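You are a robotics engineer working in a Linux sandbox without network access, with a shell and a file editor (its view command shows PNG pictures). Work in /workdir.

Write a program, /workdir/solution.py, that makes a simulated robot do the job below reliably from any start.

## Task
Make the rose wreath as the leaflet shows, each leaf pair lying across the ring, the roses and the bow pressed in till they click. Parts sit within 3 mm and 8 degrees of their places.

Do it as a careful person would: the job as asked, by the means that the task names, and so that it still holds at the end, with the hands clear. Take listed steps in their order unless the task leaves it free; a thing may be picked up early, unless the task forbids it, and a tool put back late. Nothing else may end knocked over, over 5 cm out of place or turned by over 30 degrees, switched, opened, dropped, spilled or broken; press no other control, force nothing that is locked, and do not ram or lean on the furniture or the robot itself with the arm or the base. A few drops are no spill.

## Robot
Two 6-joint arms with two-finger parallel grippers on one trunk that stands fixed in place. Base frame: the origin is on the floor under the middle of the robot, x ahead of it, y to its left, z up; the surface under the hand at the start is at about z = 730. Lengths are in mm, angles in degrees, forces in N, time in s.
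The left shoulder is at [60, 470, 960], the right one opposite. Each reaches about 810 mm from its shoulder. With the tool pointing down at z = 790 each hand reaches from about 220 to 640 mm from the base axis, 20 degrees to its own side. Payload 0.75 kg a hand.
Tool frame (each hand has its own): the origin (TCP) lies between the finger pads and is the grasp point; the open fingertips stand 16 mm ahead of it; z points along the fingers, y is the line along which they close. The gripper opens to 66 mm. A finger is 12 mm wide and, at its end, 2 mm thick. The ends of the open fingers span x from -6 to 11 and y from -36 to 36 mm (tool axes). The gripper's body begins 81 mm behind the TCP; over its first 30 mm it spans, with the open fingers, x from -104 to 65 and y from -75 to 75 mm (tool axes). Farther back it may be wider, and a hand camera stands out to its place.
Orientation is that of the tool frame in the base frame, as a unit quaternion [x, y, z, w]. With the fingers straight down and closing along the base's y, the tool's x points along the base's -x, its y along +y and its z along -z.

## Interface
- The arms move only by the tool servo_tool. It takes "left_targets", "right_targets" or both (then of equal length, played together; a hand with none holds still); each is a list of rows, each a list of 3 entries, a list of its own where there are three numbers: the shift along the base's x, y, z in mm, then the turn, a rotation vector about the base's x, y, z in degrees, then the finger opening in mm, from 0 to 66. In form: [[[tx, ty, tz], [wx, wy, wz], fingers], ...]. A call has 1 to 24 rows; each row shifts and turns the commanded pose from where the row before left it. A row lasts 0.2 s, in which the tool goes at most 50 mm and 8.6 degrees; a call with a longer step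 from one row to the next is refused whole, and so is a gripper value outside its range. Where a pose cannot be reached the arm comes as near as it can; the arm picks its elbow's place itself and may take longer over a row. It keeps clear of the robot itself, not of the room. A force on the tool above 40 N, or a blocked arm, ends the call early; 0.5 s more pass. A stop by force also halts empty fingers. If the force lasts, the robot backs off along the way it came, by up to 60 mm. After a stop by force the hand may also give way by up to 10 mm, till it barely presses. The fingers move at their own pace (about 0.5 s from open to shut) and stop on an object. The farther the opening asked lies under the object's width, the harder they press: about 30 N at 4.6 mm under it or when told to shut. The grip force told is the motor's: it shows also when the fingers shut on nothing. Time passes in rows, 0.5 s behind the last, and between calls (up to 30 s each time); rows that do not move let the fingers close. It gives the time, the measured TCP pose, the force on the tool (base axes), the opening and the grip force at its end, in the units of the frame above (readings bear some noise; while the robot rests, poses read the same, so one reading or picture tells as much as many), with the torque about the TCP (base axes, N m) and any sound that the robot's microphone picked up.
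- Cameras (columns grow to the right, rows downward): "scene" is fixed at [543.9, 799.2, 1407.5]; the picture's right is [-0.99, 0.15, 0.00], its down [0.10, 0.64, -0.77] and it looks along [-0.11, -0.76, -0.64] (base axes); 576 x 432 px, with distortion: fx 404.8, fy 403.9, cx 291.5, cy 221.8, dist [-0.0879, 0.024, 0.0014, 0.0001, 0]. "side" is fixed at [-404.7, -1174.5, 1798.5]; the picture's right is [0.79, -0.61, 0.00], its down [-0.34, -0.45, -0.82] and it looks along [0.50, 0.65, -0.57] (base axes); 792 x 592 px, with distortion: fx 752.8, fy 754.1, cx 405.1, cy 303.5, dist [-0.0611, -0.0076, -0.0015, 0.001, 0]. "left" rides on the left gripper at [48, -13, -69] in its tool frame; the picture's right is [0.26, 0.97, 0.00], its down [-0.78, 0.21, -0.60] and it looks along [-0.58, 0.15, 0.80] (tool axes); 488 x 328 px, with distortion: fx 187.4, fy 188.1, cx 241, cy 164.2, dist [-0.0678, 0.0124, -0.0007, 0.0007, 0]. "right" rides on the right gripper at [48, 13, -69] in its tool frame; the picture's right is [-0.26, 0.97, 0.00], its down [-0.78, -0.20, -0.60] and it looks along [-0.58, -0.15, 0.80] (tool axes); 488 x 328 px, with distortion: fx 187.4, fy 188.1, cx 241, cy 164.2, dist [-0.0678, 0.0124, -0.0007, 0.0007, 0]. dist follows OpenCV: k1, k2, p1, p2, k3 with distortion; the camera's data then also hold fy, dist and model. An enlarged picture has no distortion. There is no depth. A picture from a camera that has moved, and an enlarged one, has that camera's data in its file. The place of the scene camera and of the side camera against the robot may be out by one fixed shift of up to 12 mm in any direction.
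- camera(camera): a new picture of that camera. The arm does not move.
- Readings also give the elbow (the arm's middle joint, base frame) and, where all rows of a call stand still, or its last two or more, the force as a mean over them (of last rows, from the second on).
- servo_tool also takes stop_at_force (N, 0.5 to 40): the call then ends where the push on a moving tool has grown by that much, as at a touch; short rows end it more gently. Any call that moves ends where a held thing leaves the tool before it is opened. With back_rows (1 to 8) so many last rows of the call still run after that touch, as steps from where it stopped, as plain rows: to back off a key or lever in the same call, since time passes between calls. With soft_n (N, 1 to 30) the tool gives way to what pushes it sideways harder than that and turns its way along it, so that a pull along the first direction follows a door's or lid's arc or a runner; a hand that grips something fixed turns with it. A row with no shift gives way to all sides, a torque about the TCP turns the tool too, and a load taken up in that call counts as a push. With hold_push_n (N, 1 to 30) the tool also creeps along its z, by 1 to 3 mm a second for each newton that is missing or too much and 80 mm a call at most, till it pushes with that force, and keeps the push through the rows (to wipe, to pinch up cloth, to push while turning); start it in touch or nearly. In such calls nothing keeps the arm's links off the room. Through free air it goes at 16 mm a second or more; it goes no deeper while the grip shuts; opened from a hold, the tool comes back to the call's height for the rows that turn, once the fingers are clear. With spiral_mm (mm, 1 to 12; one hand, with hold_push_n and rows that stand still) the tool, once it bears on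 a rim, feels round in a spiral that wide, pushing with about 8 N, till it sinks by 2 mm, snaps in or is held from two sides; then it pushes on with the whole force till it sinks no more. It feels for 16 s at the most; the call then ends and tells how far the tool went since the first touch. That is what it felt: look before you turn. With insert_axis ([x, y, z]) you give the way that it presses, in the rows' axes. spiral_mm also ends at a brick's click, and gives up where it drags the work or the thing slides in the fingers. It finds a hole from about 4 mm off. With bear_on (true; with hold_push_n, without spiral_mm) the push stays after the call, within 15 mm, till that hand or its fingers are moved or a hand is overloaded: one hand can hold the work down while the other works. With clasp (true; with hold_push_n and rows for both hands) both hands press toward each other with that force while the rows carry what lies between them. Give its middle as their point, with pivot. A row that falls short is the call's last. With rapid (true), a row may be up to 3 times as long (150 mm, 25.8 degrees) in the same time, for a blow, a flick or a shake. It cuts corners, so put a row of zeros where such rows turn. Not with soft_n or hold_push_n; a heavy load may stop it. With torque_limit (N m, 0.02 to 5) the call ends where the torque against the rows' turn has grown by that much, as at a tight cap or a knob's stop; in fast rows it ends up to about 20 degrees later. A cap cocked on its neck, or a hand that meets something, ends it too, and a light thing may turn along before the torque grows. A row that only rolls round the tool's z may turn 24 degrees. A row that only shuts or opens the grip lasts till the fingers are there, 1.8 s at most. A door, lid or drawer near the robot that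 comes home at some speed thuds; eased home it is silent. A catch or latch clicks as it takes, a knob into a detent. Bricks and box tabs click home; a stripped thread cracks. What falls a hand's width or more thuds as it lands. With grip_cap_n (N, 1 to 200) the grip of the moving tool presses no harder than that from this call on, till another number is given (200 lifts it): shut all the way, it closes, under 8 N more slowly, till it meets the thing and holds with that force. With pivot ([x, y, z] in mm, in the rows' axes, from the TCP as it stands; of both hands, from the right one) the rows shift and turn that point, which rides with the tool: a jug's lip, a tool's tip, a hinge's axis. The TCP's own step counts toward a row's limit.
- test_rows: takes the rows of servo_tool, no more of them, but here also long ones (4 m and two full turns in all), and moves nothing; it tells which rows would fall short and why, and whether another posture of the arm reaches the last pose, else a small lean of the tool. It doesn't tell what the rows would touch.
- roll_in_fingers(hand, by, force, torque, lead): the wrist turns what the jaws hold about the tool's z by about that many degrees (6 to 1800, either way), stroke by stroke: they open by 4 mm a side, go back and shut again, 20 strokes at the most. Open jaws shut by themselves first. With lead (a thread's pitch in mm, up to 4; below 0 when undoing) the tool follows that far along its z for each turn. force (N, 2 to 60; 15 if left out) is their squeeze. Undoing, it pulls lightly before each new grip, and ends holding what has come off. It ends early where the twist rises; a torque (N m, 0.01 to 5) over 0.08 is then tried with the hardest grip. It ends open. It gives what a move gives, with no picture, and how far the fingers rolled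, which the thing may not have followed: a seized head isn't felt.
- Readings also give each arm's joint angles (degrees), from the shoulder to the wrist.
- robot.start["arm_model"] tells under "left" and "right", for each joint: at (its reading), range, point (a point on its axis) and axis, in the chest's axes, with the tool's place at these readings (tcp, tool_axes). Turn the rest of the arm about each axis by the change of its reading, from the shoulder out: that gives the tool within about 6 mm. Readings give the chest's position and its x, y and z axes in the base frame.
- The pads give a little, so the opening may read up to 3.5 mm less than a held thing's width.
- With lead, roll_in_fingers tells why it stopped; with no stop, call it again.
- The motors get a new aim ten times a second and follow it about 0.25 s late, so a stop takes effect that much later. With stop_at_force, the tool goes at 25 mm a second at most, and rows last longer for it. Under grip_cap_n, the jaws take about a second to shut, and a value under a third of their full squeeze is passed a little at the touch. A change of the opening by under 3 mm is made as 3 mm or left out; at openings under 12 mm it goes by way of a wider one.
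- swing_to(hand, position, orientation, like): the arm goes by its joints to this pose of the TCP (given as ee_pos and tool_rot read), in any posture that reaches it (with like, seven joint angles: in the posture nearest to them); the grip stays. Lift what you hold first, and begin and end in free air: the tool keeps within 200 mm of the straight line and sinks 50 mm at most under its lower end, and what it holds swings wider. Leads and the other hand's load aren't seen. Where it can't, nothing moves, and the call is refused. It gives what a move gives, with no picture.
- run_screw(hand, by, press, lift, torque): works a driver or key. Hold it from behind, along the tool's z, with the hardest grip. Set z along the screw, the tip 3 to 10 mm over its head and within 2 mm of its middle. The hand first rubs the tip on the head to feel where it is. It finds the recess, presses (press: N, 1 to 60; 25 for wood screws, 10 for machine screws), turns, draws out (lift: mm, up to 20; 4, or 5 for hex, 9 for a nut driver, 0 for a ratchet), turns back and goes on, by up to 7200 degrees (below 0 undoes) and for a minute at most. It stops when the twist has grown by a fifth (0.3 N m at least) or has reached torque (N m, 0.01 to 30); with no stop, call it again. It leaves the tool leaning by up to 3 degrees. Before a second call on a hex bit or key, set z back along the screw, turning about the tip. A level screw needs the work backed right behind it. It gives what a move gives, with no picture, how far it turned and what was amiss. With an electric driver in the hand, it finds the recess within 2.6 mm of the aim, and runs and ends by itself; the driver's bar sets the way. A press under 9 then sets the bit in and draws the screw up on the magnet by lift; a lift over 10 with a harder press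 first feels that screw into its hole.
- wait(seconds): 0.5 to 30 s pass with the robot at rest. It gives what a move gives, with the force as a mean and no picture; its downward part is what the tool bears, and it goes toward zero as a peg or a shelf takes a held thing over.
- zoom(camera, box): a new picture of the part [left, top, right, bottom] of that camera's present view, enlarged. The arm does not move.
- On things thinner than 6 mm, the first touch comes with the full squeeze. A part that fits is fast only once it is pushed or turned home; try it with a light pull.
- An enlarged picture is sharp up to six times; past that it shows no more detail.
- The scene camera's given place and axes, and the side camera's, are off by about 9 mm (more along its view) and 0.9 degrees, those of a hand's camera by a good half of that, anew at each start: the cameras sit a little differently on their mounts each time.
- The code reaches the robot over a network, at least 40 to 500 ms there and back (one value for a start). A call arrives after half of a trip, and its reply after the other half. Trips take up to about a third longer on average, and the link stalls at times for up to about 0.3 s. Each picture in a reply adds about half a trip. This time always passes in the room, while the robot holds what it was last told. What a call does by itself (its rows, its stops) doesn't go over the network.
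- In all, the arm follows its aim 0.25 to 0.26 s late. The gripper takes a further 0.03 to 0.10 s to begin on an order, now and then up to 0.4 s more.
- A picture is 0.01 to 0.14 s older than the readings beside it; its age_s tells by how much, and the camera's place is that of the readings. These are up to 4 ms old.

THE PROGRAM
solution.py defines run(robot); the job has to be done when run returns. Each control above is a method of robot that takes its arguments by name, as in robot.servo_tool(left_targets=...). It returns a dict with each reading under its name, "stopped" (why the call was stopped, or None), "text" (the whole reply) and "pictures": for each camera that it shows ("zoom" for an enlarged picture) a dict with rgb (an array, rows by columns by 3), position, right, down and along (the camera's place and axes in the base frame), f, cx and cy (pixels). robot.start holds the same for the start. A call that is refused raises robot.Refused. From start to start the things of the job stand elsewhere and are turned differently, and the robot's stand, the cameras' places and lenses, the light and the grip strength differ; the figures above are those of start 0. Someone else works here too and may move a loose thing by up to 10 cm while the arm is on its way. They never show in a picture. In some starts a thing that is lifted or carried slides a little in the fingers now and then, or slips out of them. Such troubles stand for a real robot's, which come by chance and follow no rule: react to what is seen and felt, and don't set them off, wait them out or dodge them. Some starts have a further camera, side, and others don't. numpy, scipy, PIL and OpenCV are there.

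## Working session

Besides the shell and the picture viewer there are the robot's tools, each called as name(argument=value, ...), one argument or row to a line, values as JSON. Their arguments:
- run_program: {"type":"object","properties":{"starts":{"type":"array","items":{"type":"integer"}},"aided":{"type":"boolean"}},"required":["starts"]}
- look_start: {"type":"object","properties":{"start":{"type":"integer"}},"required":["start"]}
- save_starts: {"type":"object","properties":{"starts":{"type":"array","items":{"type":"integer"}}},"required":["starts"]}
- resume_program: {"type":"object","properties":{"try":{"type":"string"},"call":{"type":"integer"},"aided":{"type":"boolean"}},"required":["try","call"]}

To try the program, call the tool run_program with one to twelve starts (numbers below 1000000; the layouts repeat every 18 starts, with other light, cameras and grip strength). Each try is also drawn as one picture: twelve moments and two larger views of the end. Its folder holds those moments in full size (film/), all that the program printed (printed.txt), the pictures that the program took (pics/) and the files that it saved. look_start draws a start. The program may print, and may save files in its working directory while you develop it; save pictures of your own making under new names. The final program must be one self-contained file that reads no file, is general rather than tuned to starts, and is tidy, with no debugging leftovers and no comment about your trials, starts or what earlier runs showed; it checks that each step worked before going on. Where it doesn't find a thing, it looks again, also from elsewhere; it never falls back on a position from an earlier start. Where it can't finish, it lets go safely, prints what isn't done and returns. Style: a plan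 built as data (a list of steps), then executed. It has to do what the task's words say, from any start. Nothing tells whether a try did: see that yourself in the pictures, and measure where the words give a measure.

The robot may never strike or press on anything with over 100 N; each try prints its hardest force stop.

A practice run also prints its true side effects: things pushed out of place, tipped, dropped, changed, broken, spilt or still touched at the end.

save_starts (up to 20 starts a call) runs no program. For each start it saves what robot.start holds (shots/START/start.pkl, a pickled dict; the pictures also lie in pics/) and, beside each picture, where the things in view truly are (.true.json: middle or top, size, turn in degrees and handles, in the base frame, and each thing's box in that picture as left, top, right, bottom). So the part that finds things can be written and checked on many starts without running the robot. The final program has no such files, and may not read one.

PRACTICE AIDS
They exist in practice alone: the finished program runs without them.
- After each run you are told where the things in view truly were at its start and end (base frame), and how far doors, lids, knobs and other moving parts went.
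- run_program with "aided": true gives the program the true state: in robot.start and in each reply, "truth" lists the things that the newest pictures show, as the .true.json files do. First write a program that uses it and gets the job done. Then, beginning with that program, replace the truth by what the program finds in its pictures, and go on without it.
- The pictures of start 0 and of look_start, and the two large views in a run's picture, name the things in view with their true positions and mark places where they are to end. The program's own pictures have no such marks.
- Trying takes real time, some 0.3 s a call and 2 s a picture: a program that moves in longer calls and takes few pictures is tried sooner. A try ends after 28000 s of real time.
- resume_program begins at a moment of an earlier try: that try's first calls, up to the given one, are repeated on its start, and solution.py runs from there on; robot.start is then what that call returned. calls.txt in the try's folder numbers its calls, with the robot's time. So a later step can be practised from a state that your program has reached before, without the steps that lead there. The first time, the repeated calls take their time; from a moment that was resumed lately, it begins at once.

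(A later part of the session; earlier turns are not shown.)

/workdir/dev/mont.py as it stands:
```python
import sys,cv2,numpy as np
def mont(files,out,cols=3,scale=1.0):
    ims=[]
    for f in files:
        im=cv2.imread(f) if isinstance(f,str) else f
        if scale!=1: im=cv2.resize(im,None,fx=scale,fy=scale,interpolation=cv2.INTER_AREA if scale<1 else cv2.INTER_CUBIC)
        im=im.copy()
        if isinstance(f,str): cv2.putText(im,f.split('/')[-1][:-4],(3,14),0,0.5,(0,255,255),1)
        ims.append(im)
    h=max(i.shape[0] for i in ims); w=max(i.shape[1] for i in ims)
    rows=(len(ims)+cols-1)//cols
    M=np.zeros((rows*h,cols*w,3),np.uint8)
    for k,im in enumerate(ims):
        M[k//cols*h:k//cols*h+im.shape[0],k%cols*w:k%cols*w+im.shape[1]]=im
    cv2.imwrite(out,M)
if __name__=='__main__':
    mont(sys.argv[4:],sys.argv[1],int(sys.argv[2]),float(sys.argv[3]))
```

```bash
cd /workdir; cat src/10_geometry.py src/15_kit.py src/20_silhouette.py src/25_parts.py
```

```text
import cv2
import numpy as np
from scipy.interpolate import CubicSpline
from scipy.optimize import least_squares
from scipy.spatial.transform import Rotation


# ---------------------------------------------------------------- geometry

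UP = np.array([0.0, 0.0, 1.0])
POINTING_DOWN = np.diag([-1.0, 1.0, -1.0])


def turn(vector):
    """Rotation matrix of a rotation vector in degrees."""
    return Rotation.from_rotvec(vector, degrees=True).as_matrix()


def turn_of(matrix):
    return Rotation.from_matrix(matrix).as_rotvec(degrees=True)


def about_z(degrees):
    c, s = np.cos(np.radians(degrees)), np.sin(np.radians(degrees))
    return np.array([[c, -s, 0], [s, c, 0], [0, 0, 1]])


def about_y(degrees):
    c, s = np.cos(np.radians(degrees)), np.sin(np.radians(degrees))
    return np.array([[c, 0, s], [0, 1, 0], [-s, 0, c]])


def wrap(degrees, period=360):
    return (degrees + period / 2) % period - period / 2


def heading(vector):
    return np.degrees(np.arctan2(vector[1], vector[0]))


def angle_between(a, b):
    return np.degrees(np.arctan2(np.linalg.norm(np.cross(a, b)), np.dot(a, b)))


def circle(count, start=0.0):
    angles = np.radians(start + np.arange(count) * 360 / count)
    return np.c_[np.cos(angles), np.sin(angles), np.zeros(count)]


def tool_axes(azimuth, tilt):
    """Tool pointing down, its camera looking along the azimuth, leaning that way by tilt."""
    return about_z(azimuth) @ about_y(-tilt) @ POINTING_DOWN


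class Pose:
    """A rigid placement: position p and rotation matrix R."""

    def __init__(self, p=(0, 0, 0), R=np.eye(3)):
        self.p, self.R = np.array(p, float), np.array(R, float)

    def __matmul__(self, other):
        return Pose(self.p + self.R @ other.p, self.R @ other.R)

    def inverse(self):
        return Pose(-self.R.T @ self.p, self.R.T)

    def place(self, points):
        return np.asarray(points) @ self.R.T + self.p

    def local(self, points):
        return (np.asarray(points) - self.p) @ self.R

    def shifted(self, shift):
        return Pose(self.p + shift, self.R)

    def nudged(self, step, pivot=(0, 0, 0)):
        """Shifted by step[:3] and turned by step[3:] about a point of its own."""
        R = turn(step[3:6]) @ self.R
        return Pose(self.p + step[:3] + (self.R - R) @ pivot, R)

    @property
    def axis(self):
        return self.R[:, 2]

    @property
    def tilt(self):
        return angle_between(self.axis, UP)


# ---------------------------------------------------------------- the kit

FINGER, KNUCKLE, BLADE, BUD, PINK, RED, GOLD, STEM, FOAM, BRASS = range(1, 11)
TABLE_TOP, BOARD_TOP, RING_TOP = 730.0, 736.0, 752.0
HOLE_COUNT, HOLE_CIRCLE, RING_RADII, EYELET_RADIUS = 14, 100.0, (82.0, 118.0), 6.3
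BOARD_COLOUR = np.array([1.0, 1.0, 1.14])


def ramp(value, low, high):
    return np.clip((value - low) / (high - low), 0, 1)


def colour_score(rgb, label):
    """How much each white-balanced pixel looks like the material, from 0 to 1."""
    r, g, b = np.moveaxis(rgb, -1, 0)
    total = r + g + b + 12
    redness, yellowness = (r - g) / total, (g - b) / total
    greenness = yellowness - redness
    if label == FINGER:
        return -1.2 * np.log(total)
    if label == FOAM:
        return ramp(greenness, 0.03, 0.15)
    if label == BRASS:
        return ramp(redness, -0.06, 0.08)
    if label == RED:
        return ramp(redness, 0.17, 0.42) * ramp(yellowness, 0.12, 0.05)
    if label == PINK:
        return ramp(redness, 0.02, 0.08) * ramp(yellowness, 0.03, -0.02) * ramp(redness, 0.42, 0.32)
    if label == GOLD:
        return ramp(yellowness - 0.35 * redness, 0.11, 0.19) * ramp(redness, -0.03, 0.01)
    if label == BLADE:
        return ramp(greenness, 0.24, 0.4) * ramp(redness, -0.06, -0.12)
    if label == STEM:
        return ramp(greenness, 0.05, 0.2) * ramp(total, 330, 220)
    return ramp(greenness, 0.05, 0.12) * ramp(redness, -0.15, -0.08) * ramp(redness, 0.04, 0.01) * ramp(total, 130, 330)


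# ---------------------------------------------------------------- silhouette fitting

class Mesh:
    """Quads made from patches (grid of points, closed round, label)."""

    def __init__(self, *patches):
        vertices, faces, labels, count = [], [], [], 0
        for grid, closed, label in patches:
            rows, columns = grid.shape[:2]
            i, j = np.mgrid[:rows - 1, :columns if closed else columns - 1]
            k = (j + 1) % columns
            quads = np.stack([i * columns + j, i * columns + k, (i + 1) * columns + k, (i + 1) * columns + j], -1)
            vertices.append(grid.reshape(-1, 3))
            faces.append(quads.reshape(-1, 4) + count)
            labels.append(np.full(i.size, label))
            count += rows * columns
        self.vertices, self.faces, self.labels = map(np.concatenate, (vertices, faces, labels))
        self.centres = self.vertices[self.faces].mean(1)


def draw(view, points, faces):
    """For each pixel the number (from 1) of the nearest face, and each face's depth."""
    corners = np.clip(np.round(view.pixels(points) * 16), -1e6, 1e6).astype(np.int32)[faces]
    depths = points[faces, 2]
    depth, ahead = depths.mean(1), depths.min(1) > 3
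    numbers = np.zeros(view.rgb.shape[:2], np.uint16)
    for i in np.argsort(-depth):
        if ahead[i]:
            cv2.fillConvexPoly(numbers, corners[i], int(i) + 1, 8, 4)
    return numbers, depth


def outline(view, points, mesh, labels):
    """Per label: pixels on the mesh's visible outline, their outward normals and their faces."""
    numbers, depth = draw(view, points, mesh.faces)
    label_at, depth = np.r_[0, mesh.labels][numbers], np.r_[np.inf, depth]
    height, width = numbers.shape
    for label in labels:
        curves, _ = cv2.findContours((label_at == label).astype(np.uint8), cv2.RETR_LIST, cv2.CHAIN_APPROX_NONE)
        curves = [curve[:, 0] for curve in curves if len(curve) > 12]
        if not curves:
            continue
        at = np.concatenate([c[::3] for c in curves])
        smooth = np.concatenate([(c + np.roll(c, 1, 0) + np.roll(c, -1, 0))[::3] / 3 for c in curves])
        tangent = np.concatenate([(np.roll(c, -3, 0) - np.roll(c, 3, 0))[::3] for c in curves])
        length = np.linalg.norm(tangent, axis=1)
        keep = (length > 3.5) & (at.min(1) > 3) & (at[:, 0] < width - 4) & (at[:, 1] < height - 4)
        at, smooth = at[keep], smooth[keep]
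        normal = tangent[keep, ::-1] * [-1, 1] / length[keep, None]
        inside, outside = tuple(at.T[::-1]), tuple(np.round(at + 2.5 * normal).astype(int).T[::-1])
        keep = (depth[numbers[outside]] > depth[numbers[inside]] - 1) & (label_at[outside] != label)
        if label != FINGER:
            keep &= ~view.hidden[inside]
        if keep.any():
            yield label, smooth[keep], normal[keep], numbers[inside][keep].astype(int) - 1


def find_edges(view, label, at, normal, reach):
    """How far along each normal the material ends, and how clearly."""
    steps = np.arange(-reach - 5, reach + 6, dtype=np.float32)
    line = (at[:, None] + steps[None, :, None] * normal[:, None]).astype(np.float32)

    def drops(image, kernel):
        profile = cv2.remap(image, line, None, cv2.INTER_LINEAR, borderMode=cv2.BORDER_REPLICATE)
        return np.lib.stride_tricks.sliding_window_view(profile, 7, axis=1) @ kernel

    drop = drops(view.score(label), np.array([2, 3, 4, 0, -4, -3, -2]) / 9)
    change = np.linalg.norm(drops(view.balanced, np.array([0, 1, 2, 0, -2, -1, 0]) / 3), axis=-1)
    steps, rows = steps[3:-3], np.arange(len(at))
    rough = np.argmax(drop * np.exp(-0.5 * (steps / reach) ** 2), 1)
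    best = np.clip(np.argmax(change * np.exp(-0.5 * ((steps - steps[rough, None]) / 2) ** 2), 1), 1, len(steps) - 2)
    before, peak, after = change[rows, best - 1], change[rows, best], change[rows, best + 1]
    fine = np.clip((before - after) / 2 / np.minimum(before - 2 * peak + after, -1e-6), -1, 1)
    return steps[best] + fine, drop[rows, rough]


def fit_outline(views, mesh, labels, place, spread, reaches):
    """Finds the parameters x for which place(x, view), the mesh in camera axes, lies on the pictures' edges.

    spread is how far from zero each may be expected. Gives x, its covariance and the share of the outline found.
    """
    spread = np.asarray(spread, float)
    x = np.zeros(len(spread))
    for reach in reaches:
        slopes, gaps, weights = [], [], []
        for view in views:
            points = place(x, view)
            motion = np.stack([place(x + step, view) - points for step in 0.01 * np.eye(len(x))], -1) / 0.01
            for label, at, normal, face in outline(view, points, mesh, labels):
                gap, drop = find_edges(view, label, at, normal, reach)
                corners = mesh.faces[face]
                sideways = np.c_[normal, -(normal * (at - view.centre)).sum(1) / view.f]
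                sideways *= view.f / points[corners, 2].mean(1)[:, None]
                slopes.append(np.einsum("ni,nik->nk", sideways, motion[corners].mean(1)))
                gaps.append(gap)
                weights.append(np.clip(drop / 0.2 - 1, 0, 1))
        if not slopes:
            return x, np.diag(spread ** 2), 0.0
        slope, gap, weight = map(np.concatenate, (slopes, gaps, weights))
        step, scale = np.zeros(len(x)), max(reach / 4, 1.0)
        for slack in (2, 2, 1, 1, 1, 1):
            trust = weight / (1 + ((gap - slope @ step) / (scale * slack)) ** 2) / (4 * scale ** 2)
            stiffness = slope.T @ (slope * trust[:, None]) + np.diag(spread ** -2)
            step = np.linalg.solve(stiffness, slope.T @ (trust * gap) - x / spread ** 2)
        x += step
    found = weight / (1 + ((gap - slope @ step) / 2) ** 4)
    return x, np.linalg.inv(stiffness), float(found.sum() / (len(found) + 10))


# ---------------------------------------------------------------- the parts' shapes
# A part's origin is the tip of its stem, z runs up the stem, x along the blades or the bow's loops.

def lathe(profile, label, count=20):
    profile = np.array(profile, float)
    return circle(count) * profile[:, 0, None, None] + profile[:, 1, None, None] * UP, True, label


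def stem_patch():
    return lathe([(0, 0), (1.45, 0), (2.9, 2), (2.9, 5), (2.9, 8), (2.9, 11), (2.9, 13.3)], STEM, 12)


def leaf_mesh():
    t = np.linspace(0, 1, 15)
    half_width = CubicSpline(np.array([0, 1, 2, 4, 6, 8, 10, 12]) / 12, [4, 7.4, 9.6, 11.45, 10.9, 8.6, 4.95, 0])(t)
    y = half_width[:, None] * [-1, -0.5, 0, 0.5, 1, 1, 0.5, 0, -0.5, -1]
    z = CubicSpline([0, 0.5, 1], [15.4, 19.75, 20.6])(t)[:, None] + 0.01 * y * y + 0.08 * np.abs(y) - np.repeat([0, 0.85], 5)
    blade = np.stack([4 + 36 * t[:, None] + 0 * y, y, z], -1)
    bud = [(2.9, 13.2), (6.5, 13.2), (6.5, 16), (6.55, 19), (6.55, 22), (6.55, 25), (6.55, 27), (6.05, 29), (5.3, 30.9),
           (3, 32.8), (0, 33)]
    return Mesh(stem_patch(), lathe(bud, BUD), (blade, True, BLADE), (blade * [-1, -1, 1], True, BLADE))


def rose_mesh(label):
    def whorl(radius, height, notch, dip, foot, bulge, phase):
        off_middle = (wrap(np.arange(40) * 9.0, 72) / 36) ** 2
        t = np.linspace(0, 1, 5)[:, None] ** 0.7
        r = foot + (radius - notch * off_middle - foot) * (t + bulge * t * (1 - t))
        z = 17.6 + (height - dip * off_middle - 17.6) * t
        return circle(40, phase) * r[..., None] + z[..., None] * UP, True, label

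    return Mesh(stem_patch(), lathe([(2.9, 13), (6, 13), (9.5, 13), (11.1, 17.6)], STEM),
                lathe([(0, 17.7), (6, 17.7), (13, 17.6)], label),
                whorl(22.7, 30.2, 2.4, 3.05, 13.05, 0.11, 0), whorl(18.8, 34.5, 1.25, 2.65, 9.05, 0.36, 33),
                lathe([(16, 35), (12, 37), (8.3, 38.9), (4, 38.9), (0, 38.9)], label))


def bow_mesh():
    square = circle(24) / ((np.abs(circle(24)) ** 8).sum(1) ** 0.125)[:, None]
    knot = np.array([square * [6.9 - inset, 8.7 - inset * (1.26 if inset > 3 else 1), 0] + z * UP for z, inset in (
        (13.6, 4), (13.6, 1.5), (14.05, 0.45), (15.1, 0), (19, 0), (24, 0), (29, 0), (33.4, 0), (34.45, 0.45),
        (34.9, 1.5), (34.9, 4), (34.9, 6.9))])
    t, across = np.linspace(0, np.pi, 23)[:, None], np.linspace(-1, 1, 5)
    out = np.abs(np.sin(t))
    loop = np.stack([4 + 28.4 * out + 0 * across, across * (4.35 + 9.65 * out),
                     29.6 + 8.05 * np.cos(t) * (0.26 + out ** 1.27) + 0 * across], -1)
    t = np.linspace(0, 1, 10)[:, None] * [0.97, 0.93, 0.88, 0.98, 1.1]
    tail = np.stack([across * (3.5 + 2.85 * t), -37 * t, 25.6 - 8.2 * t + t * (1 - t)], -1) @ about_z(25.2).T + [1.9, -6, 0]
    return Mesh(stem_patch(), (knot, True, GOLD), *[(grid * [side, 1, 1], False, GOLD) for grid in (loop, tail) for side in (1, -1)])


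class Kind:
    """A kind of part: its shape, its colours and how it is held."""

    def __init__(self, name, mesh, colours, symmetry, middle):
        self.name, self.mesh, self.colours, self.symmetry = name, mesh, colours, symmetry
        self.middle = middle * UP


LEAF = Kind("leaf pair", leaf_mesh(), (BLADE, BUD), 180, 21)
PINK_ROSE = Kind("pink rose", rose_mesh(PINK), (PINK,), 72, 28)
RED_ROSE = Kind("red rose", rose_mesh(RED), (RED,), 72, 28)
BOW = Kind("bow", bow_mesh(), (GOLD,), 360, 27)


def refine_pose(kind, pose, views, shift, swing, spin, reaches=(24, 16, 10, 6, 4, 3), rides=False):
    """Fits a part's pose to pictures. shift (mm), swing and spin (degrees) tell how far off the guess may be.

    With rides, the pose is in the tool's frame. Gives the pose and the share of the outline found.
    """
    def moved(x):
        return pose.nudged(np.r_[x[:3], pose.R @ x[3:]], kind.middle)

    def place(x, view):
        return (view.arm.mount if rides else view.camera).local(moved(x).place(kind.mesh.vertices))

    spread = np.r_[np.broadcast_to(shift, 3), swing, swing, spin]
    x, _, found = fit_outline(views, kind.mesh, kind.colours + (STEM,), place, spread, reaches)
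    return moved(x), found


def squeezed(kind, held, squash):
    """A held part's vertices in the tool's frame; the foam narrows between the fingers."""
    points, middle = held.place(kind.mesh.vertices), held.place(kind.middle)
    points[:, 1] = middle[1] + (points[:, 1] - middle[1]) * squash
    return points


def refine_hold(kind, held, squash, view, spread, reaches=(24, 16, 10, 6, 4, 3)):
    """Fits a held part's pose in the tool's frame and its squash to a picture. Gives both and the share found."""
    def place(x, _):
        return view.arm.mount.local(squeezed(kind, held.nudged(x, kind.middle), squash + x[6] / 20))

    x, _, found = fit_outline([view], kind.mesh, kind.colours + (STEM,), place, spread, reaches)
    return held.nudged(x, kind.middle), squash + x[6] / 20, found
```

```bash
cd /workdir; cat src/30_arm.py
```

```text
# ---------------------------------------------------------------- the arms and their cameras

UPPER_ARM, FOREARM, HAND = 305.94, 300.0, 199.8
JOINT_RANGE = np.array([[-150, 150], [-60, 79], [14, 150], [-165, 165], [6, 121], [-168, 168]])
JOINT_PLAY, PLAY_BY_REACH = np.array([0.55, 0.45, 0.7, 0.2, 0.15, 0.45]), np.array([0, 0.002, 0, 0, 0, 0])
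JOINT_SLACK = np.array([0.05, 0.07, 0.12, 0.1, 0.1, 0.3])
MOUNTS = {"left": Pose([47.8, -12.7, -69.3], turn([-31.13, -24.0, 72.39])),
          "right": Pose([47.8, 12.7, -69.3], turn([-25.68, -33.37, 100.79]))}
PICTURE = (488, 328)
WIDE_OPEN = 66.0
# Along a finger: z, then the section's extent in x and its extent outward from the gap.
FINGER_SECTIONS = np.array([[16, -2.4, 7.3, 0, 1.8], [-19, -15.7, 14, 3.7, 17.7], [-25, -18, 16, 4.3, 20],
                            [-32, -20.6, 26, 5, 22], [-38, -23, 30, 5.7, 23], [-58, -26, 27, 6.5, 23]])


def finger_section(z):
    return [np.interp(-z, -FINGER_SECTIONS[:, 0], FINGER_SECTIONS[:, i]) for i in range(1, 5)]


def finger_mesh(opening):
    patches = []
    for side in (1, -1):
        for heights, label in ((np.linspace(16, -19, 12), FINGER), (np.linspace(-19, -58, 10), KNUCKLE)):
            x0, x1, inner, outer = finger_section(heights)
            grid = np.stack([np.c_[x, side * (opening / 2 + y), heights]
                             for x, y in ((x0, inner), (x1, inner), (x1, outer), (x0, outer))], 1)
            patches.append((np.concatenate([np.tile(grid[0].mean(0), (1, 4, 1)), grid]), True, label))
    return Mesh(*patches)


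class View:
    """An undistorted picture of a hand camera, with the joint readings at which it was taken."""

    def __init__(self, arm, picture):
        self.arm, self.joints, self.opening = arm, arm.joints, arm.opening
        self.rgb, self.f, self.centre = picture["rgb"], picture["f"], np.array([picture["cx"], picture["cy"]])
        self.scores, self.finger_mask = {}, None
        self.camera = arm.pose(self.joints) @ arm.mount

    def pixels(self, points):
        return points[..., :2] / np.maximum(points[..., 2:], 1) * self.f + self.centre

    def project(self, world):
        return self.pixels(self.camera.local(world))

    def rays(self, pixels):
        flat = (np.asarray(pixels, float) - self.centre) / self.f
        return np.concatenate([flat, np.ones(flat.shape[:-1] + (1,))], -1) @ self.camera.R.T

    def on_level(self, pixels, z):
        rays = self.rays(pixels)
        return self.camera.p + rays * (z - self.camera.p[2]) / np.minimum(rays[..., 2:], -1e-3)

    @property
    def hidden(self):
        if self.finger_mask is None:
            fingers = finger_mesh(self.opening)
            numbers, _ = draw(self, self.arm.mount.local(fingers.vertices), fingers.faces)
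            self.finger_mask = cv2.dilate((numbers > 0).astype(np.uint8), np.ones((9, 9))) > 0
        return self.finger_mask

    @property
    def balanced(self):
        """The picture white-balanced; a channel that is clipped is not dimmed."""
        if "rgb" not in self.scores:
            smooth = cv2.GaussianBlur(self.rgb.astype(np.float32), (0, 0), 0.8)
            clipped = ramp(smooth, 238, 254)
            self.scores["rgb"] = smooth * np.maximum(self.arm.colour_gain, 1.06 * clipped)
        return self.scores["rgb"]

    def score(self, label):
        if label not in self.scores:
            self.scores[label] = colour_score(self.balanced, label).astype(np.float32)
        return self.scores[label]

    def sample(self, image, world):
        """The image's values at world points (a grid or a list), and whether each is in sight."""
        local = self.camera.local(world)
        at = np.atleast_2d(self.pixels(local)).astype(np.float32)
        at = at[None] if at.ndim == 2 else at
        seen = cv2.remap((~self.hidden).astype(np.uint8), at, None, cv2.INTER_NEAREST).reshape(local.shape[:-1])
        values = cv2.remap(image, at, None, cv2.INTER_LINEAR).reshape(local.shape[:-1] + image.shape[2:])
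        return values, (seen > 0) & (local[..., 2] > 10)


class Arm:
    """One arm: its calibrated kinematics, its moves and its camera.

    Joint values are those of the motors: waist, shoulder, elbow, forearm roll, wrist bend, tool roll.
    Poses are true ones, in the frame in which the ring was found.
    """

    ERROR_SPREAD = np.array([1.5, 1, 1, 3, 3, 4] + [12, 12, 6, 0.25, 0.25] + [1, 1, 1.5, 0.4, 0.4])

    def __init__(self, robot, side):
        self.robot, self.side = robot, side
        self.sign = 1 if side == "left" else -1
        self.shoulder = np.add(robot.start["chest position"], robot.start["arm_model"][side]["point"][1])
        self.mount, self.colour_gain = MOUNTS[side], np.ones(3, np.float32)
        self.errors = np.zeros(len(self.ERROR_SPREAD))
        self.read(robot.start)
        self.command, self.last_way, self.grip = self.joints.copy(), np.zeros(6), WIDE_OPEN

    def forward(self, q):
        upper = about_z(q[0]) @ about_y(q[1])
        lower = upper @ about_y(q[2])
        R = lower @ about_z(q[3]) @ about_y(q[4]) @ about_z(q[5])
        return Pose(self.shoulder + UPPER_ARM * upper[:, 2] + FOREARM * lower[:, 2] + HAND * R[:, 2], R)

    def backward(self, pose):
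        wrist = pose.p - HAND * pose.axis - self.shoulder
        cosine = (wrist @ wrist - UPPER_ARM ** 2 - FOREARM ** 2) / (2 * UPPER_ARM * FOREARM)
        elbow = np.arccos(np.clip(cosine, -1, 1))
        shoulder = (np.arctan2(np.hypot(*wrist[:2]), wrist[2])
                    - np.arctan2(FOREARM * np.sin(elbow), UPPER_ARM + FOREARM * np.cos(elbow)))
        waist, shoulder, elbow = heading(wrist), np.degrees(shoulder), np.degrees(elbow)
        M = (about_z(waist) @ about_y(shoulder + elbow)).T @ pose.R
        return np.array([waist, shoulder, elbow, heading(M[:2, 2]), np.degrees(np.arccos(np.clip(M[2, 2], -1, 1))),
                         heading([-M[2, 0], M[2, 1]])])

    def error_frames(self, errors):
        lean = turn([*errors[9:11], 0])
        return Pose(self.shoulder - lean @ self.shoulder + errors[6:9], lean), Pose(errors[11:14], turn([*errors[14:], 0]))

    def pose(self, joints=None, errors=None):
        errors = self.errors if errors is None else errors
        base, tool = self.error_frames(errors)
        return base @ self.forward((self.joints if joints is None else joints) + errors[:6]) @ tool

    def solve(self, pose):
        base, tool = self.error_frames(self.errors)
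        return self.backward(base.inverse() @ pose @ tool.inverse()) - self.errors[:6]

    def margin(self, pose):
        """Degrees that the nearest joint has to spare at this pose; below zero it is out of reach."""
        q = self.solve(pose)
        return min((q - JOINT_RANGE[:, 0]).min(), (JOINT_RANGE[:, 1] - q).min())

    def read(self, reply):
        R = Rotation.from_quat(reply[self.side + "_tool_rot"]).as_matrix()
        self.joints = self.backward(Pose(reply[self.side + "_ee_pos"], R))
        self.opening = reply[self.side + "_grip_width"]
        self.force = np.array(reply[self.side + "_ft_force"])

    def look(self, box=(0, 0) + PICTURE):
        picture = self.robot.zoom(camera=self.side, box=list(box))["pictures"]["zoom"]
        R = Rotation.from_matrix(np.array([picture[k] for k in ("right", "down", "along")]).T).as_matrix()
        self.joints = self.backward(Pose(picture["position"], R) @ MOUNTS[self.side].inverse())
        return View(self, picture)

    def look_at(self, point, size):
        """An enlarged picture that spans size mm round the point."""
        local = (self.pose() @ self.mount).local(point)
        f, picture = self.robot.start["pictures"][self.side]["f"], np.array(PICTURE)
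        depth = max(local[2], 20)
        half = np.clip(size * f / depth * np.linalg.norm(local) / depth, 56, picture[1]) * picture / picture[1] / 2
        middle = np.clip(picture / 2 + local[:2] / depth * f, half, picture - half)
        return self.look([int(round(v)) for v in (*(middle - half), *(middle + half))])

    def viewpoint(self, point, distance, azimuth, tilt, gaze=15):
        """Tool pose from which the camera sees the point ahead of the fingers, gaze degrees off the tool's axis."""
        R = tool_axes(azimuth, tilt)
        sight = np.array([-np.sin(np.radians(gaze)), 0.1 * self.sign, np.cos(np.radians(gaze))])
        return Pose(point - R @ (self.mount.p + distance * sight), R)

    def azimuth(self, point):
        return heading(point - self.shoulder)

    def run_rows(self, rows, **options):
        reply = self.robot.servo_tool(**{self.side + "_targets": rows}, **options)
        self.read(reply)
        if reply["stopped"]:
            self.command, self.last_way = self.joints.copy(), np.zeros(6)
        return reply

    def follow(self, path, **options):
        """Steps the command through a list of joint values. Gives the reason if the robot stopped early."""
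        rows, before = [], self.forward(self.command)
        for q in path:
            after = self.forward(q)
            shift, spin = after.p - before.p, turn_of(after.R @ before.R.T)
            count = int(max(np.linalg.norm(shift) / 48, np.linalg.norm(spin) / 8.4)) + 1
            rows += [[list(shift / count), list(spin / count), self.grip]] * count
            before = after
        self.command = np.array(path[-1])
        for first in range(0, len(rows), 24):
            stopped = self.run_rows(rows[first:first + 24], **options)["stopped"]
            if stopped:
                return stopped
        return None

    def move(self, pose, pace=40.0, floor=None, **options):
        """Moves by the joints at pace mm a row, taking up their play first; with floor, the TCP stays above it."""
        if self.margin(pose) < -3 and pose.p[2] < 900:
            return "out of reach"
        goal, start = self.solve(pose), self.joints
        here, change = self.pose(), goal - start
        way = np.where(np.abs(change) > JOINT_SLACK, np.sign(change), self.last_way)
        play = JOINT_PLAY + PLAY_BY_REACH * np.linalg.norm((here.p - self.shoulder)[:2])
        lead = self.command - start + play * (way - self.last_way) / 2
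        self.last_way = way
        length = max(np.linalg.norm(pose.p - here.p), 5.5 * np.linalg.norm(turn_of(pose.R @ here.R.T)),
                     4.5 * np.abs(change).max())
        count = int(length / pace) + 1
        shares = np.r_[np.arange(1, count) / count, 1 - 0.4 / count, 1 - 0.12 / count, 1]
        path = [start + share * change for share in shares]
        if floor is not None:
            for i, q in enumerate(path[:-1]):
                passing = self.pose(q)
                raised = passing.shifted(UP * max(min(floor, here.p[2], pose.p[2]) - passing.p[2], 0))
                if self.margin(raised) > -8:
                    path[i] = self.solve(raised)
        return self.follow([q + lead for q in path], **options)

    def set_grip(self, opening, **options):
        self.grip = float(opening)
        return self.run_rows([[[0, 0, 0], [0, 0, 0], self.grip]], **options)
```

```bash
cd /workdir; cat src/40_ring.py src/50_setup.py
```

```text
# ---------------------------------------------------------------- the ring as the frame of the job

def level_grid(centre, half, step):
    """World points of a level square round the centre, and their offsets from it."""
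    ticks = np.arange(-half, half + step / 2, step)
    offsets = np.stack(np.meshgrid(ticks, ticks, indexing="ij"), -1)
    return centre + np.concatenate([offsets, np.zeros(offsets.shape[:2] + (1,))], -1), offsets


def match_band(view, label, centre, radii, rim, search, step):
    """Where near the centre a level band of this material shows best, and its contrast with the rim round it."""
    half = step * np.ceil((radii[1] + rim) / step)
    world, offsets = level_grid(centre, half + search, step)
    values, seen = view.sample(view.score(label), world)
    radius = np.linalg.norm(level_grid(centre, half, step)[1], axis=-1)
    band = ramp(radius, radii[0] - step / 2, radii[0] + step / 2) * ramp(radius, radii[1] + step / 2, radii[1] - step / 2)
    around = (1 - band) * (radius < radii[1] + rim) * (radius > (radii[0] - rim if label == FOAM else radii[1] - 1))
    means = []
    for mask in (band.astype(np.float32), around.astype(np.float32)):
        area = cv2.matchTemplate(seen.astype(np.float32), mask, cv2.TM_CCORR)
        least = mask.sum() * (0.35 if label == FOAM else 0.9)
        means.append(np.where(area > least, cv2.matchTemplate(values * seen, mask, cv2.TM_CCORR) / (area + 1e-3), np.nan))
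    contrast = np.nan_to_num(means[0] - means[1])
    i, j = np.unravel_index(np.argmax(contrast), contrast.shape)
    if min(i, j) == 0 or max(i, j) == len(contrast) - 1:
        return centre, 0.0
    near = contrast[i - 1:i + 2, j - 1:j + 2]
    fine = [(line[0] - line[2]) / 2 / min(line[0] - 2 * line[1] + line[2], -1e-6) for line in (near[:, 1], near[1])]
    return centre + [*((np.array([i, j]) + fine - (len(contrast) - 1) / 2) * step), 0], float(contrast[i, j])


def find_eyelet(view, hole, search):
    """The pixel of the brass eyelet near this point, or None."""
    if not view.sample(view.score(BRASS), hole[None])[1][0]:
        return None
    place, contrast = match_band(view, BRASS, hole, (3.8, EYELET_RADIUS), 2.5, search, 0.4)
    (green, seen) = view.sample(view.score(FOAM), place + 9.5 * circle(12))
    return view.project(place) if contrast > 0.35 and seen.any() and green[seen].mean() > 0.6 else None


def balance_colours(view, centre):
    """Sets the camera's white balance from the board inside the ring."""
    colours, seen = view.sample(view.rgb.astype(np.float32), level_grid(centre, 40, 4)[0])
    if seen.sum() > 40:
        gain = BOARD_COLOUR / np.median(colours[seen], axis=0)
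        view.arm.colour_gain = (gain / gain[1]).astype(np.float32)
        view.scores.clear()


def loop_heading(views_and_centres):
    """Direction from the ring's middle to its red hanging loop."""
    angles = np.arange(360)
    redness = np.zeros(360)
    for view, centre in views_and_centres:
        points = centre - 6 * UP + np.arange(120, 146, 2.0)[:, None, None] * circle(360)
        values, seen = view.sample(view.score(RED), points)
        redness += np.minimum((values * seen).sum(0), 3)
    window = np.abs(wrap(angles[:, None] - angles)) <= 8
    best = np.argmax((window @ redness + 2) * (1.5 + np.cos(np.radians(angles))))
    weights = window[best] * (redness + 1e-6)
    return float(wrap(best + weights @ wrap(angles - best) / weights.sum()))


def sight_eyelets(view, holes, search):
    """Pairs of a hole and the pixel where its eyelet shows."""
    found = [(hole, find_eyelet(view, hole, search)) for hole in holes]
    return [(hole, pixel) for hole, pixel in found if pixel is not None]


def register_ring(view, ring):
    """Eyelets in a picture whose camera pose is still rough."""
    centre, contrast = match_band(view, FOAM, ring.p, RING_RADII, 14, 75, 3)
    if contrast < 0.4:
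        return []
    holes = ring.place(HOLE_CIRCLE * circle(HOLE_COUNT))
    spins = np.arange(-12.5, 13, 1.0)
    brass = []
    for spin in spins:
        around = centre + HOLE_CIRCLE * circle(HOLE_COUNT, heading(ring.R[:, 0]) + spin)
        values, seen = view.sample(view.score(BRASS), around[:, None] + 4.5 * circle(8))
        brass.append((values * seen).sum())
    around = centre + HOLE_CIRCLE * circle(HOLE_COUNT, heading(ring.R[:, 0]) + spins[np.argmax(brass)])
    found = [(hole, find_eyelet(view, guess, 10)) for hole, guess in zip(holes, around)]
    return [(hole, pixel) for hole, pixel in found if pixel is not None]


def calibrate_joints(arm, sightings):
    """Fits the arm's errors to (view, eyelets) sightings; gives the median miss in mm."""
    def misses(x):
        parts = []
        for view, eyelets in sightings:
            holes, pixels = map(np.array, zip(*eyelets))
            local = (arm.pose(view.joints, x * arm.ERROR_SPREAD) @ arm.mount).local(holes)
            parts.append(((view.pixels(local) - pixels) * local[:, 2:] / view.f).ravel())
        return np.concatenate(parts)

    x = arm.errors / arm.ERROR_SPREAD
    for scale in (None, 2.0, 0.7):
        weight = 1 / 2 if scale is None else 2 / np.sqrt(1 + (misses(x) / scale) ** 2)
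        x = least_squares(lambda y: np.r_[misses(y) * weight, y], x, max_nfev=8).x
    arm.errors = x * arm.ERROR_SPREAD
    return float(np.median(np.abs(misses(x))))


def calibrate_mount(arm, views):
    """Fits the camera's place on the gripper to the fingers' outline in pictures of one box with changing backgrounds."""
    view, fingers = views[0], finger_mesh(views[0].opening)
    view.scores = {"rgb": np.max([v.balanced for v in views], axis=0)}
    mount = MOUNTS[arm.side]
    best = (-1, mount)
    for along in (0, 9, -9):
        start = mount.shifted(along * mount.axis)
        x, _, found = fit_outline([view], fingers, [FINGER], lambda x, _: start.nudged(x).local(fingers.vertices),
                                  [8, 8, 8, 0.4, 0.4, 0.4], (45, 35, 25, 16, 10, 6, 4, 3, 3))
        best = max(best, (found, start.nudged(x)), key=lambda pair: pair[0])
    arm.mount = best[1]
    return best[0]


RING_AREA = np.array([470.0, 0.0, RING_TOP])
CALIBRATION_VIEWS = ((230, 0, 15), (210, -55, 25), (215, 60, 5), (200, 25, 42), (260, -25, -8), (190, 85, 28),
                     (200, -85, 10), (300, 0, 35))
FINGER_BOX = (104, 30, 384, 218)


def park(arm):
    here = arm.pose()
    if here.p[2] < 850:
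        arm.move(here.shifted((870 - here.p[2]) * UP))
    arm.move(Pose([260, 400 * arm.sign, 980], tool_axes(-20 * arm.sign, 0)), floor=870)


def locate_ring(arms):
    glimpses = []
    for arm in arms:
        for ahead, tilt in ((0, 15), (70, 15), (-60, 10)):
            arm.move(arm.viewpoint(RING_AREA + [ahead, 0, 0], 400, 0, tilt), floor=900)
            view = arm.look()
            centre, contrast = match_band(view, FOAM, RING_AREA, RING_RADII, 14, 240, 4)
            if contrast > 0.4:
                balance_colours(view, centre)
                glimpses.append((arm.look_at(centre, 340), centre))
                break
        park(arm)
    yaw = loop_heading(glimpses)
    print('ring', [c.round(1) for v, c in glimpses], yaw, [a.colour_gain for a in arms])
    return Pose(np.mean([centre for _, centre in glimpses], axis=0), about_z(yaw if abs(yaw) > 10 else 0))


def calibrate(arm, ring):
    views, finger_views = [], []
    for distance, swing, tilt in CALIBRATION_VIEWS:
        for nearer in (0, 40, 80, 120):
            azimuth = arm.azimuth(ring.p)
            pose = arm.viewpoint(ring.p - nearer * circle(1, azimuth)[0], distance, azimuth + swing, tilt)
            pose = pose.shifted(max(865 - pose.p[2], 0) * UP)
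            if arm.margin(pose) > 4 and ring.local(pose.p)[0] < 60:
                arm.move(pose, floor=880)
                finger_views.append(arm.look(FINGER_BOX))
                views.append(arm.look_at(ring.p, 250))
                break
    park(arm)
    finger_views.append(arm.look(FINGER_BOX))
    found = calibrate_mount(arm, finger_views)
    holes = ring.place(HOLE_CIRCLE * circle(HOLE_COUNT))
    for search in (None, 5):
        sightings = []
        for view in views:
            view.camera, view.finger_mask = arm.pose(view.joints) @ arm.mount, None
            eyelets = register_ring(view, ring) if search is None else sight_eyelets(view, holes, search)
            if len(eyelets) >= 3:
                sightings.append((view, eyelets))
        miss = calibrate_joints(arm, sightings)
        print(arm.side, 'fingers %.2f' % found, [len(e) for v, e in sightings], 'miss %.2f' % miss)
    print(arm.errors.round(1), (arm.mount.p - MOUNTS[arm.side].p).round(1))
    return sightings
```

```bash
cd /workdir; cat dev/xlib.py dev/quiet.py dev/lib.py
```

```text
import pickle
np.set_printoptions(suppress=True,linewidth=200,precision=1)
KINDS={'leaf pair':LEAF,'pink rose':PINK_ROSE,'red rose':RED_ROSE,'ribbon bow':BOW}
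class Spy:
    def __init__(s,robot): s.r=robot; s.start=robot.start; s.n=0; s.truth=robot.start.get('truth'); s.last=None; s.Refused=robot.Refused
    def __getattr__(s,k):
        def f(**kw):
            r=getattr(s.r,k)(**kw); s.n+=1
            if r.get('truth'): s.truth=r['truth']
            if k=='servo_tool':
                s.last=r
                extra=[l for l in r['text'].split('\n') if not l.startswith(('left','right','chest','time_s','truth','stopped in'))]
                if extra or r['stopped']: print('   #',s.n,'stopped:',(r['stopped'] or '')[:110],'|',' / '.join(extra)[:400])
            return r
        return f
def overlay(v,pts,mesh,labels):
    im=np.ascontiguousarray(v.rgb[...,::-1]).copy()
    for lab,at,n,f in outline(v,pts,mesh,labels):
        gap,drop=find_edges(v,lab,at,n,3)
        for a,g,d in zip(at,gap,drop): cv2.circle(im,tuple(np.round(a*16).astype(int)),14,(255,255,0) if d>.3 and abs(g)<1.5 else (0,0,255),-1,cv2.LINE_AA,4)
    return im
def shot(name,v,kind,pose,rides=False):
    pts=(v.arm.mount if rides else v.camera).local(pose.place(kind.mesh.vertices))
    cv2.imwrite('o%03d_%s.png'%(v.arm.robot.n,name),overlay(v,pts,kind.mesh,kind.colours+(STEM,)))
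def setup(robot):
    import os
    n=os.getcwd().split('start')[-1]; cache='/workdir/tmp/cal_%s.pkl'%n; now=robot.start
    robot=Spy(robot)
    if os.path.exists(cache):
        d=pickle.load(open(cache,'rb')); robot.start=d['start']; arms=[Arm(robot,'right'),Arm(robot,'left')]
        r=robot.servo_tool(left_targets=[[[0,0,0],[0,0,0],now.get('left_grip_width',66)]])
        for a in arms:
            a.errors,p,R,a.colour_gain=d[a.side]; a.mount=Pose(p,R); a.read(r); a.command=a.joints.copy()
        if r['time_s']<5:
            for a in arms[::-1]: park(a)
        return robot,arms,Pose(*d['ring']),d['off']
    arms=[Arm(robot,'right'),Arm(robot,'left')]
    for a in arms[::-1]: park(a)
    ring=locate_ring(arms)
    for a in arms: calibrate(a,ring)
    t=[t for t in robot.start['truth'] if t['name']=='wreath project board'][0]
    off=ring.p-[t['centre'][0]+5,t['centre'][1],752]
    d={a.side:(a.errors,a.mount.p,a.mount.R,a.colour_gain) for a in arms}; d.update(start=robot.start,ring=(ring.p,ring.R),off=off)
    pickle.dump(d,open(cache,'wb'))
    return robot,arms,ring,off
def rep(arm,off,p,tag):
    arm.look((200,100,260,140)); t=truth_near(arm.robot,off,p); T=arm.pose(); ringt=[t for t in arm.robot.truth if t['name']=='wreath ring']
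    print('  ',tag,'tips',T.place([2.5,0,16]),'F',arm.force,'g',arm.opening,'TRUE',np.array(t['centre'])+off,t['tilt'],t['yaw'],ringt[0]['centre'] if ringt else '')
def truth_near(robot,off,p):
    t=min((t for t in robot.truth if t['name'] in KINDS),key=lambda t:np.linalg.norm(np.array(t['centre'])+off-p))
    return t
def tstr(robot,off,p):
    t=truth_near(robot,off,p); return 'TRUE c %s yaw %s tilt %s'%(np.array(t['centre'])+off,t['yaw'],t['tilt'])
def upright(robot,off,xy):
    t=min((t for t in robot.start['truth'] if t['name'] in KINDS),key=lambda t:np.linalg.norm(np.array(t['centre'][:2])-xy)); k=KINDS[t['name']]
    return k,Pose(np.r_[t['centre'][:2],t['foot_top_z'][0]]+off,about_z(t['yaw']))
def settle(arm,pose,tol=1.0,tries=8,pace=8,point=(2.5,0,20)):
    point=np.array(point,float); arm.move(pose,pace=pace); es=[]
    for i in range(tries):
        T=arm.pose(); e=pose.place(point)-T.place(point); es.append(round(float(np.linalg.norm(e)),1))
        if np.linalg.norm(e)<tol: break
        arm.move(T.shifted(0.8*e),pace=pace)
    print('   settle',es)
def measure(arm,kind,pose,tag,off):
    vs=[]
    for sw,t in ((-30,10),(30,30)):
        arm.move(arm.viewpoint(pose.place(kind.middle),150,arm.azimuth(pose.p)+sw,t),floor=850); vs.append(arm.look_at(pose.place(kind.middle),95))
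    best=max((refine_pose(kind,pose@Pose(R=about_z(a)),vs,4,3,15) for a in ((0,24,48) if kind.symmetry==72 else (0,))),key=lambda r:r[1])
    print(tag,'pose',best[0].p,'tilt %.1f yaw %.1f found %.2f'%(best[0].tilt,heading(best[0].R[:,0]),best[1]),tstr(arm.robot,off,best[0].p)); shot(tag,vs[1],kind,best[0])
    return best[0]
def inhand(arm,kind,held,tag,off,sq=None):
    v=arm.look_at((arm.pose()@held).place(kind.middle),95)
    if sq is None: sq=getattr(arm,'sq',1.0)
    new,sq,found=refine_hold(kind,held,sq,v,[2,1.5,2,3,6,3,2]); W=arm.pose()@new; arm.sq=sq
    print(tag,'#',arm.robot.n,'held',new.p,'turn',turn_of(new.R@held.R.T),'sq %.2f f %.2f'%(sq,found),'g',arm.opening,arm.robot.last[arm.side+'_gripper_force'],'| tip',W.p,'mid',W.place(kind.middle),'tilt %.1f yaw %.1f'%(W.tilt,heading(W.R[:,0])),tstr(arm.robot,off,W.p))
    cv2.imwrite('o%03d_%s.png'%(arm.robot.n,tag),overlay(v,arm.mount.local(squeezed(kind,new,sq)),kind.mesh,kind.colours+(STEM,)))
    return new
def grasp(arm,kind,pose,az,tilt,height,opening,off,caps,width,back=0):
    R=tool_axes(az,tilt); G=Pose(pose.place(height*UP)-R@[2.5,0,16-back],R)
    arm.grip=opening; arm.move(G.shifted(60*UP),floor=850); settle(arm,G.shifted(25*UP),2); settle(arm,G,1.3)
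    held=inhand(arm,kind,arm.pose().inverse()@pose,'open',off,1.0)
    for c in caps:
        arm.grip=0; r=arm.run_rows([[[0,0,0],[0,0,0],0]]*8,grip_cap_n=c); print('   cap',c,'width',arm.opening,'force',r[arm.side+'_gripper_force'])
        held=inhand(arm,kind,held,'shut',off,min(1,(arm.opening+1.5)/width))
    arm.move(arm.pose().shifted(45*UP),pace=10)
    return inhand(arm,kind,held,'lifted',off)
def see_hole(arm,hole,T):
    arm.move(T.shifted(45*UP+T.R@[28,0,0]),floor=850); v=arm.look_at(hole,130); px=find_eyelet(v,hole,12)
    cv2.imwrite('o%03d_hole.png'%arm.robot.n,v.rgb[...,::-1])
    if px is None: print('   no eyelet'); return hole
    h=v.on_level(px,752.); print('   hole',h,h-hole); return h

def sight_ring(view,ring,near,search=6):
    holes=ring.place(HOLE_CIRCLE*circle(14)); E=sight_eyelets(view,holes,search)
    if len(E)<2: print('   ring not seen'); return ring
    H=np.array([h for h,p in E]); S=np.array([view.on_level(p,752.) for h,p in E]); w=1/(40+np.linalg.norm(H-near,axis=1))
    f=lambda x:np.r_[((Pose(ring.p+[x[0],x[1],0],about_z(x[2])@ring.R).place(ring.local(H))-S)[:,:2]*w[:,None]*200).ravel(),x*[.1,.1,.5]]
    x=least_squares(f,np.zeros(3),loss='soft_l1').x; print('   ring',len(E),x,'res',np.abs(f(x)[:-3]).max().round(1))
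    return Pose(ring.p+[x[0],x[1],0],about_z(x[2])@ring.R)
def wiggle(arm,tip,depth,r0,r1,n=16,per=5.3):
    start=arm.joints; T=arm.pose(); change=arm.solve(T.shifted(-depth*UP))-start
    J=np.array([(arm.pose(start+0.1*np.eye(6)[j]).place(tip)-T.place(tip))[:2]/0.1 for j in (3,4)]).T
    way=np.where(np.abs(change)>JOINT_SLACK,np.sign(change),arm.last_way); play=JOINT_PLAY+PLAY_BY_REACH*np.linalg.norm((T.p-arm.shoulder)[:2])
    lead=arm.command-start+play*(way-arm.last_way)/2; arm.last_way=way; path=[]
    for i in range(n):
        q=start+lead+change*min(1,(i+1)/6); r=np.interp(i,[0,1,n-4,n-1],[0,r0,r1,0])
        q[3:5]+=np.linalg.solve(J,r*circle(1,360*i/per)[0,:2]); path.append(q)
    arm.follow(path)

_run=run
def run(robot):
    import contextlib
    with open('log.txt','w') as f, contextlib.redirect_stdout(f): _run(robot)

import glob,sys,pickle
sys.path.insert(0,'/workdir/dev')
from mont import mont
for f in sorted(glob.glob('/workdir/src/*.py')): exec(compile(open(f).read(),f,'exec'))
np.set_printoptions(suppress=True,linewidth=200,precision=2)
class FakeArm:
    pass
def mkview(d):
    v=View.__new__(View); v.arm=FakeArm(); v.arm.colour_gain=d['gain']; v.arm.side=d['side']; v.rgb=d['rgb']; v.f=d['f']; v.centre=d['centre']; v.camera=Pose(*d['cam']); v.scores={}; v.finger_mask=d['hidden']; v.opening=d.get('opening',66)
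    return v
def overlay(v,pts,mesh,labels,crop=None):
    im=np.ascontiguousarray(v.rgb[...,::-1]).copy()
    for lab,at,n,f in outline(v,pts,mesh,labels):
        gap,drop=find_edges(v,lab,at,n,3)
        for a,g,d in zip(at,gap,drop): cv2.circle(im,tuple(np.round(a*16).astype(int)),14,(255,255,0) if d>.3 and abs(g)<1.5 else (0,0,255),-1,cv2.LINE_AA,4)
    return im
class FakeRobot:
    def __init__(s,start): s.start=start
def views006():
    st,log=pickle.load(open('/workdir/runs/006_start0/log.pkl','rb')); o=pickle.load(open('/workdir/runs/010_start0/out.pkl','rb'))
    arms={}
    for h in ('left','right'):
        a=arms[h]=Arm(FakeRobot(st),h); a.errors,p,R,a.colour_gain=o['cal'][h]; a.mount=Pose(p,R)
    out=[]
    for i,(name,k,r,last,dt) in enumerate(log):
        if name!='zoom': continue
        a=arms[k['camera']]; pic=r['pictures']['zoom']; a.read(last)
        R=Rotation.from_matrix(np.array([pic[k] for k in ("right","down","along")]).T).as_matrix()
        a.joints=a.backward(Pose(pic['position'],R)@MOUNTS[a.side].inverse()); v=View(a,pic); v.i=i; out.append(v)
    return out,np.array(o['ring'][0])-[469,0,752]
```

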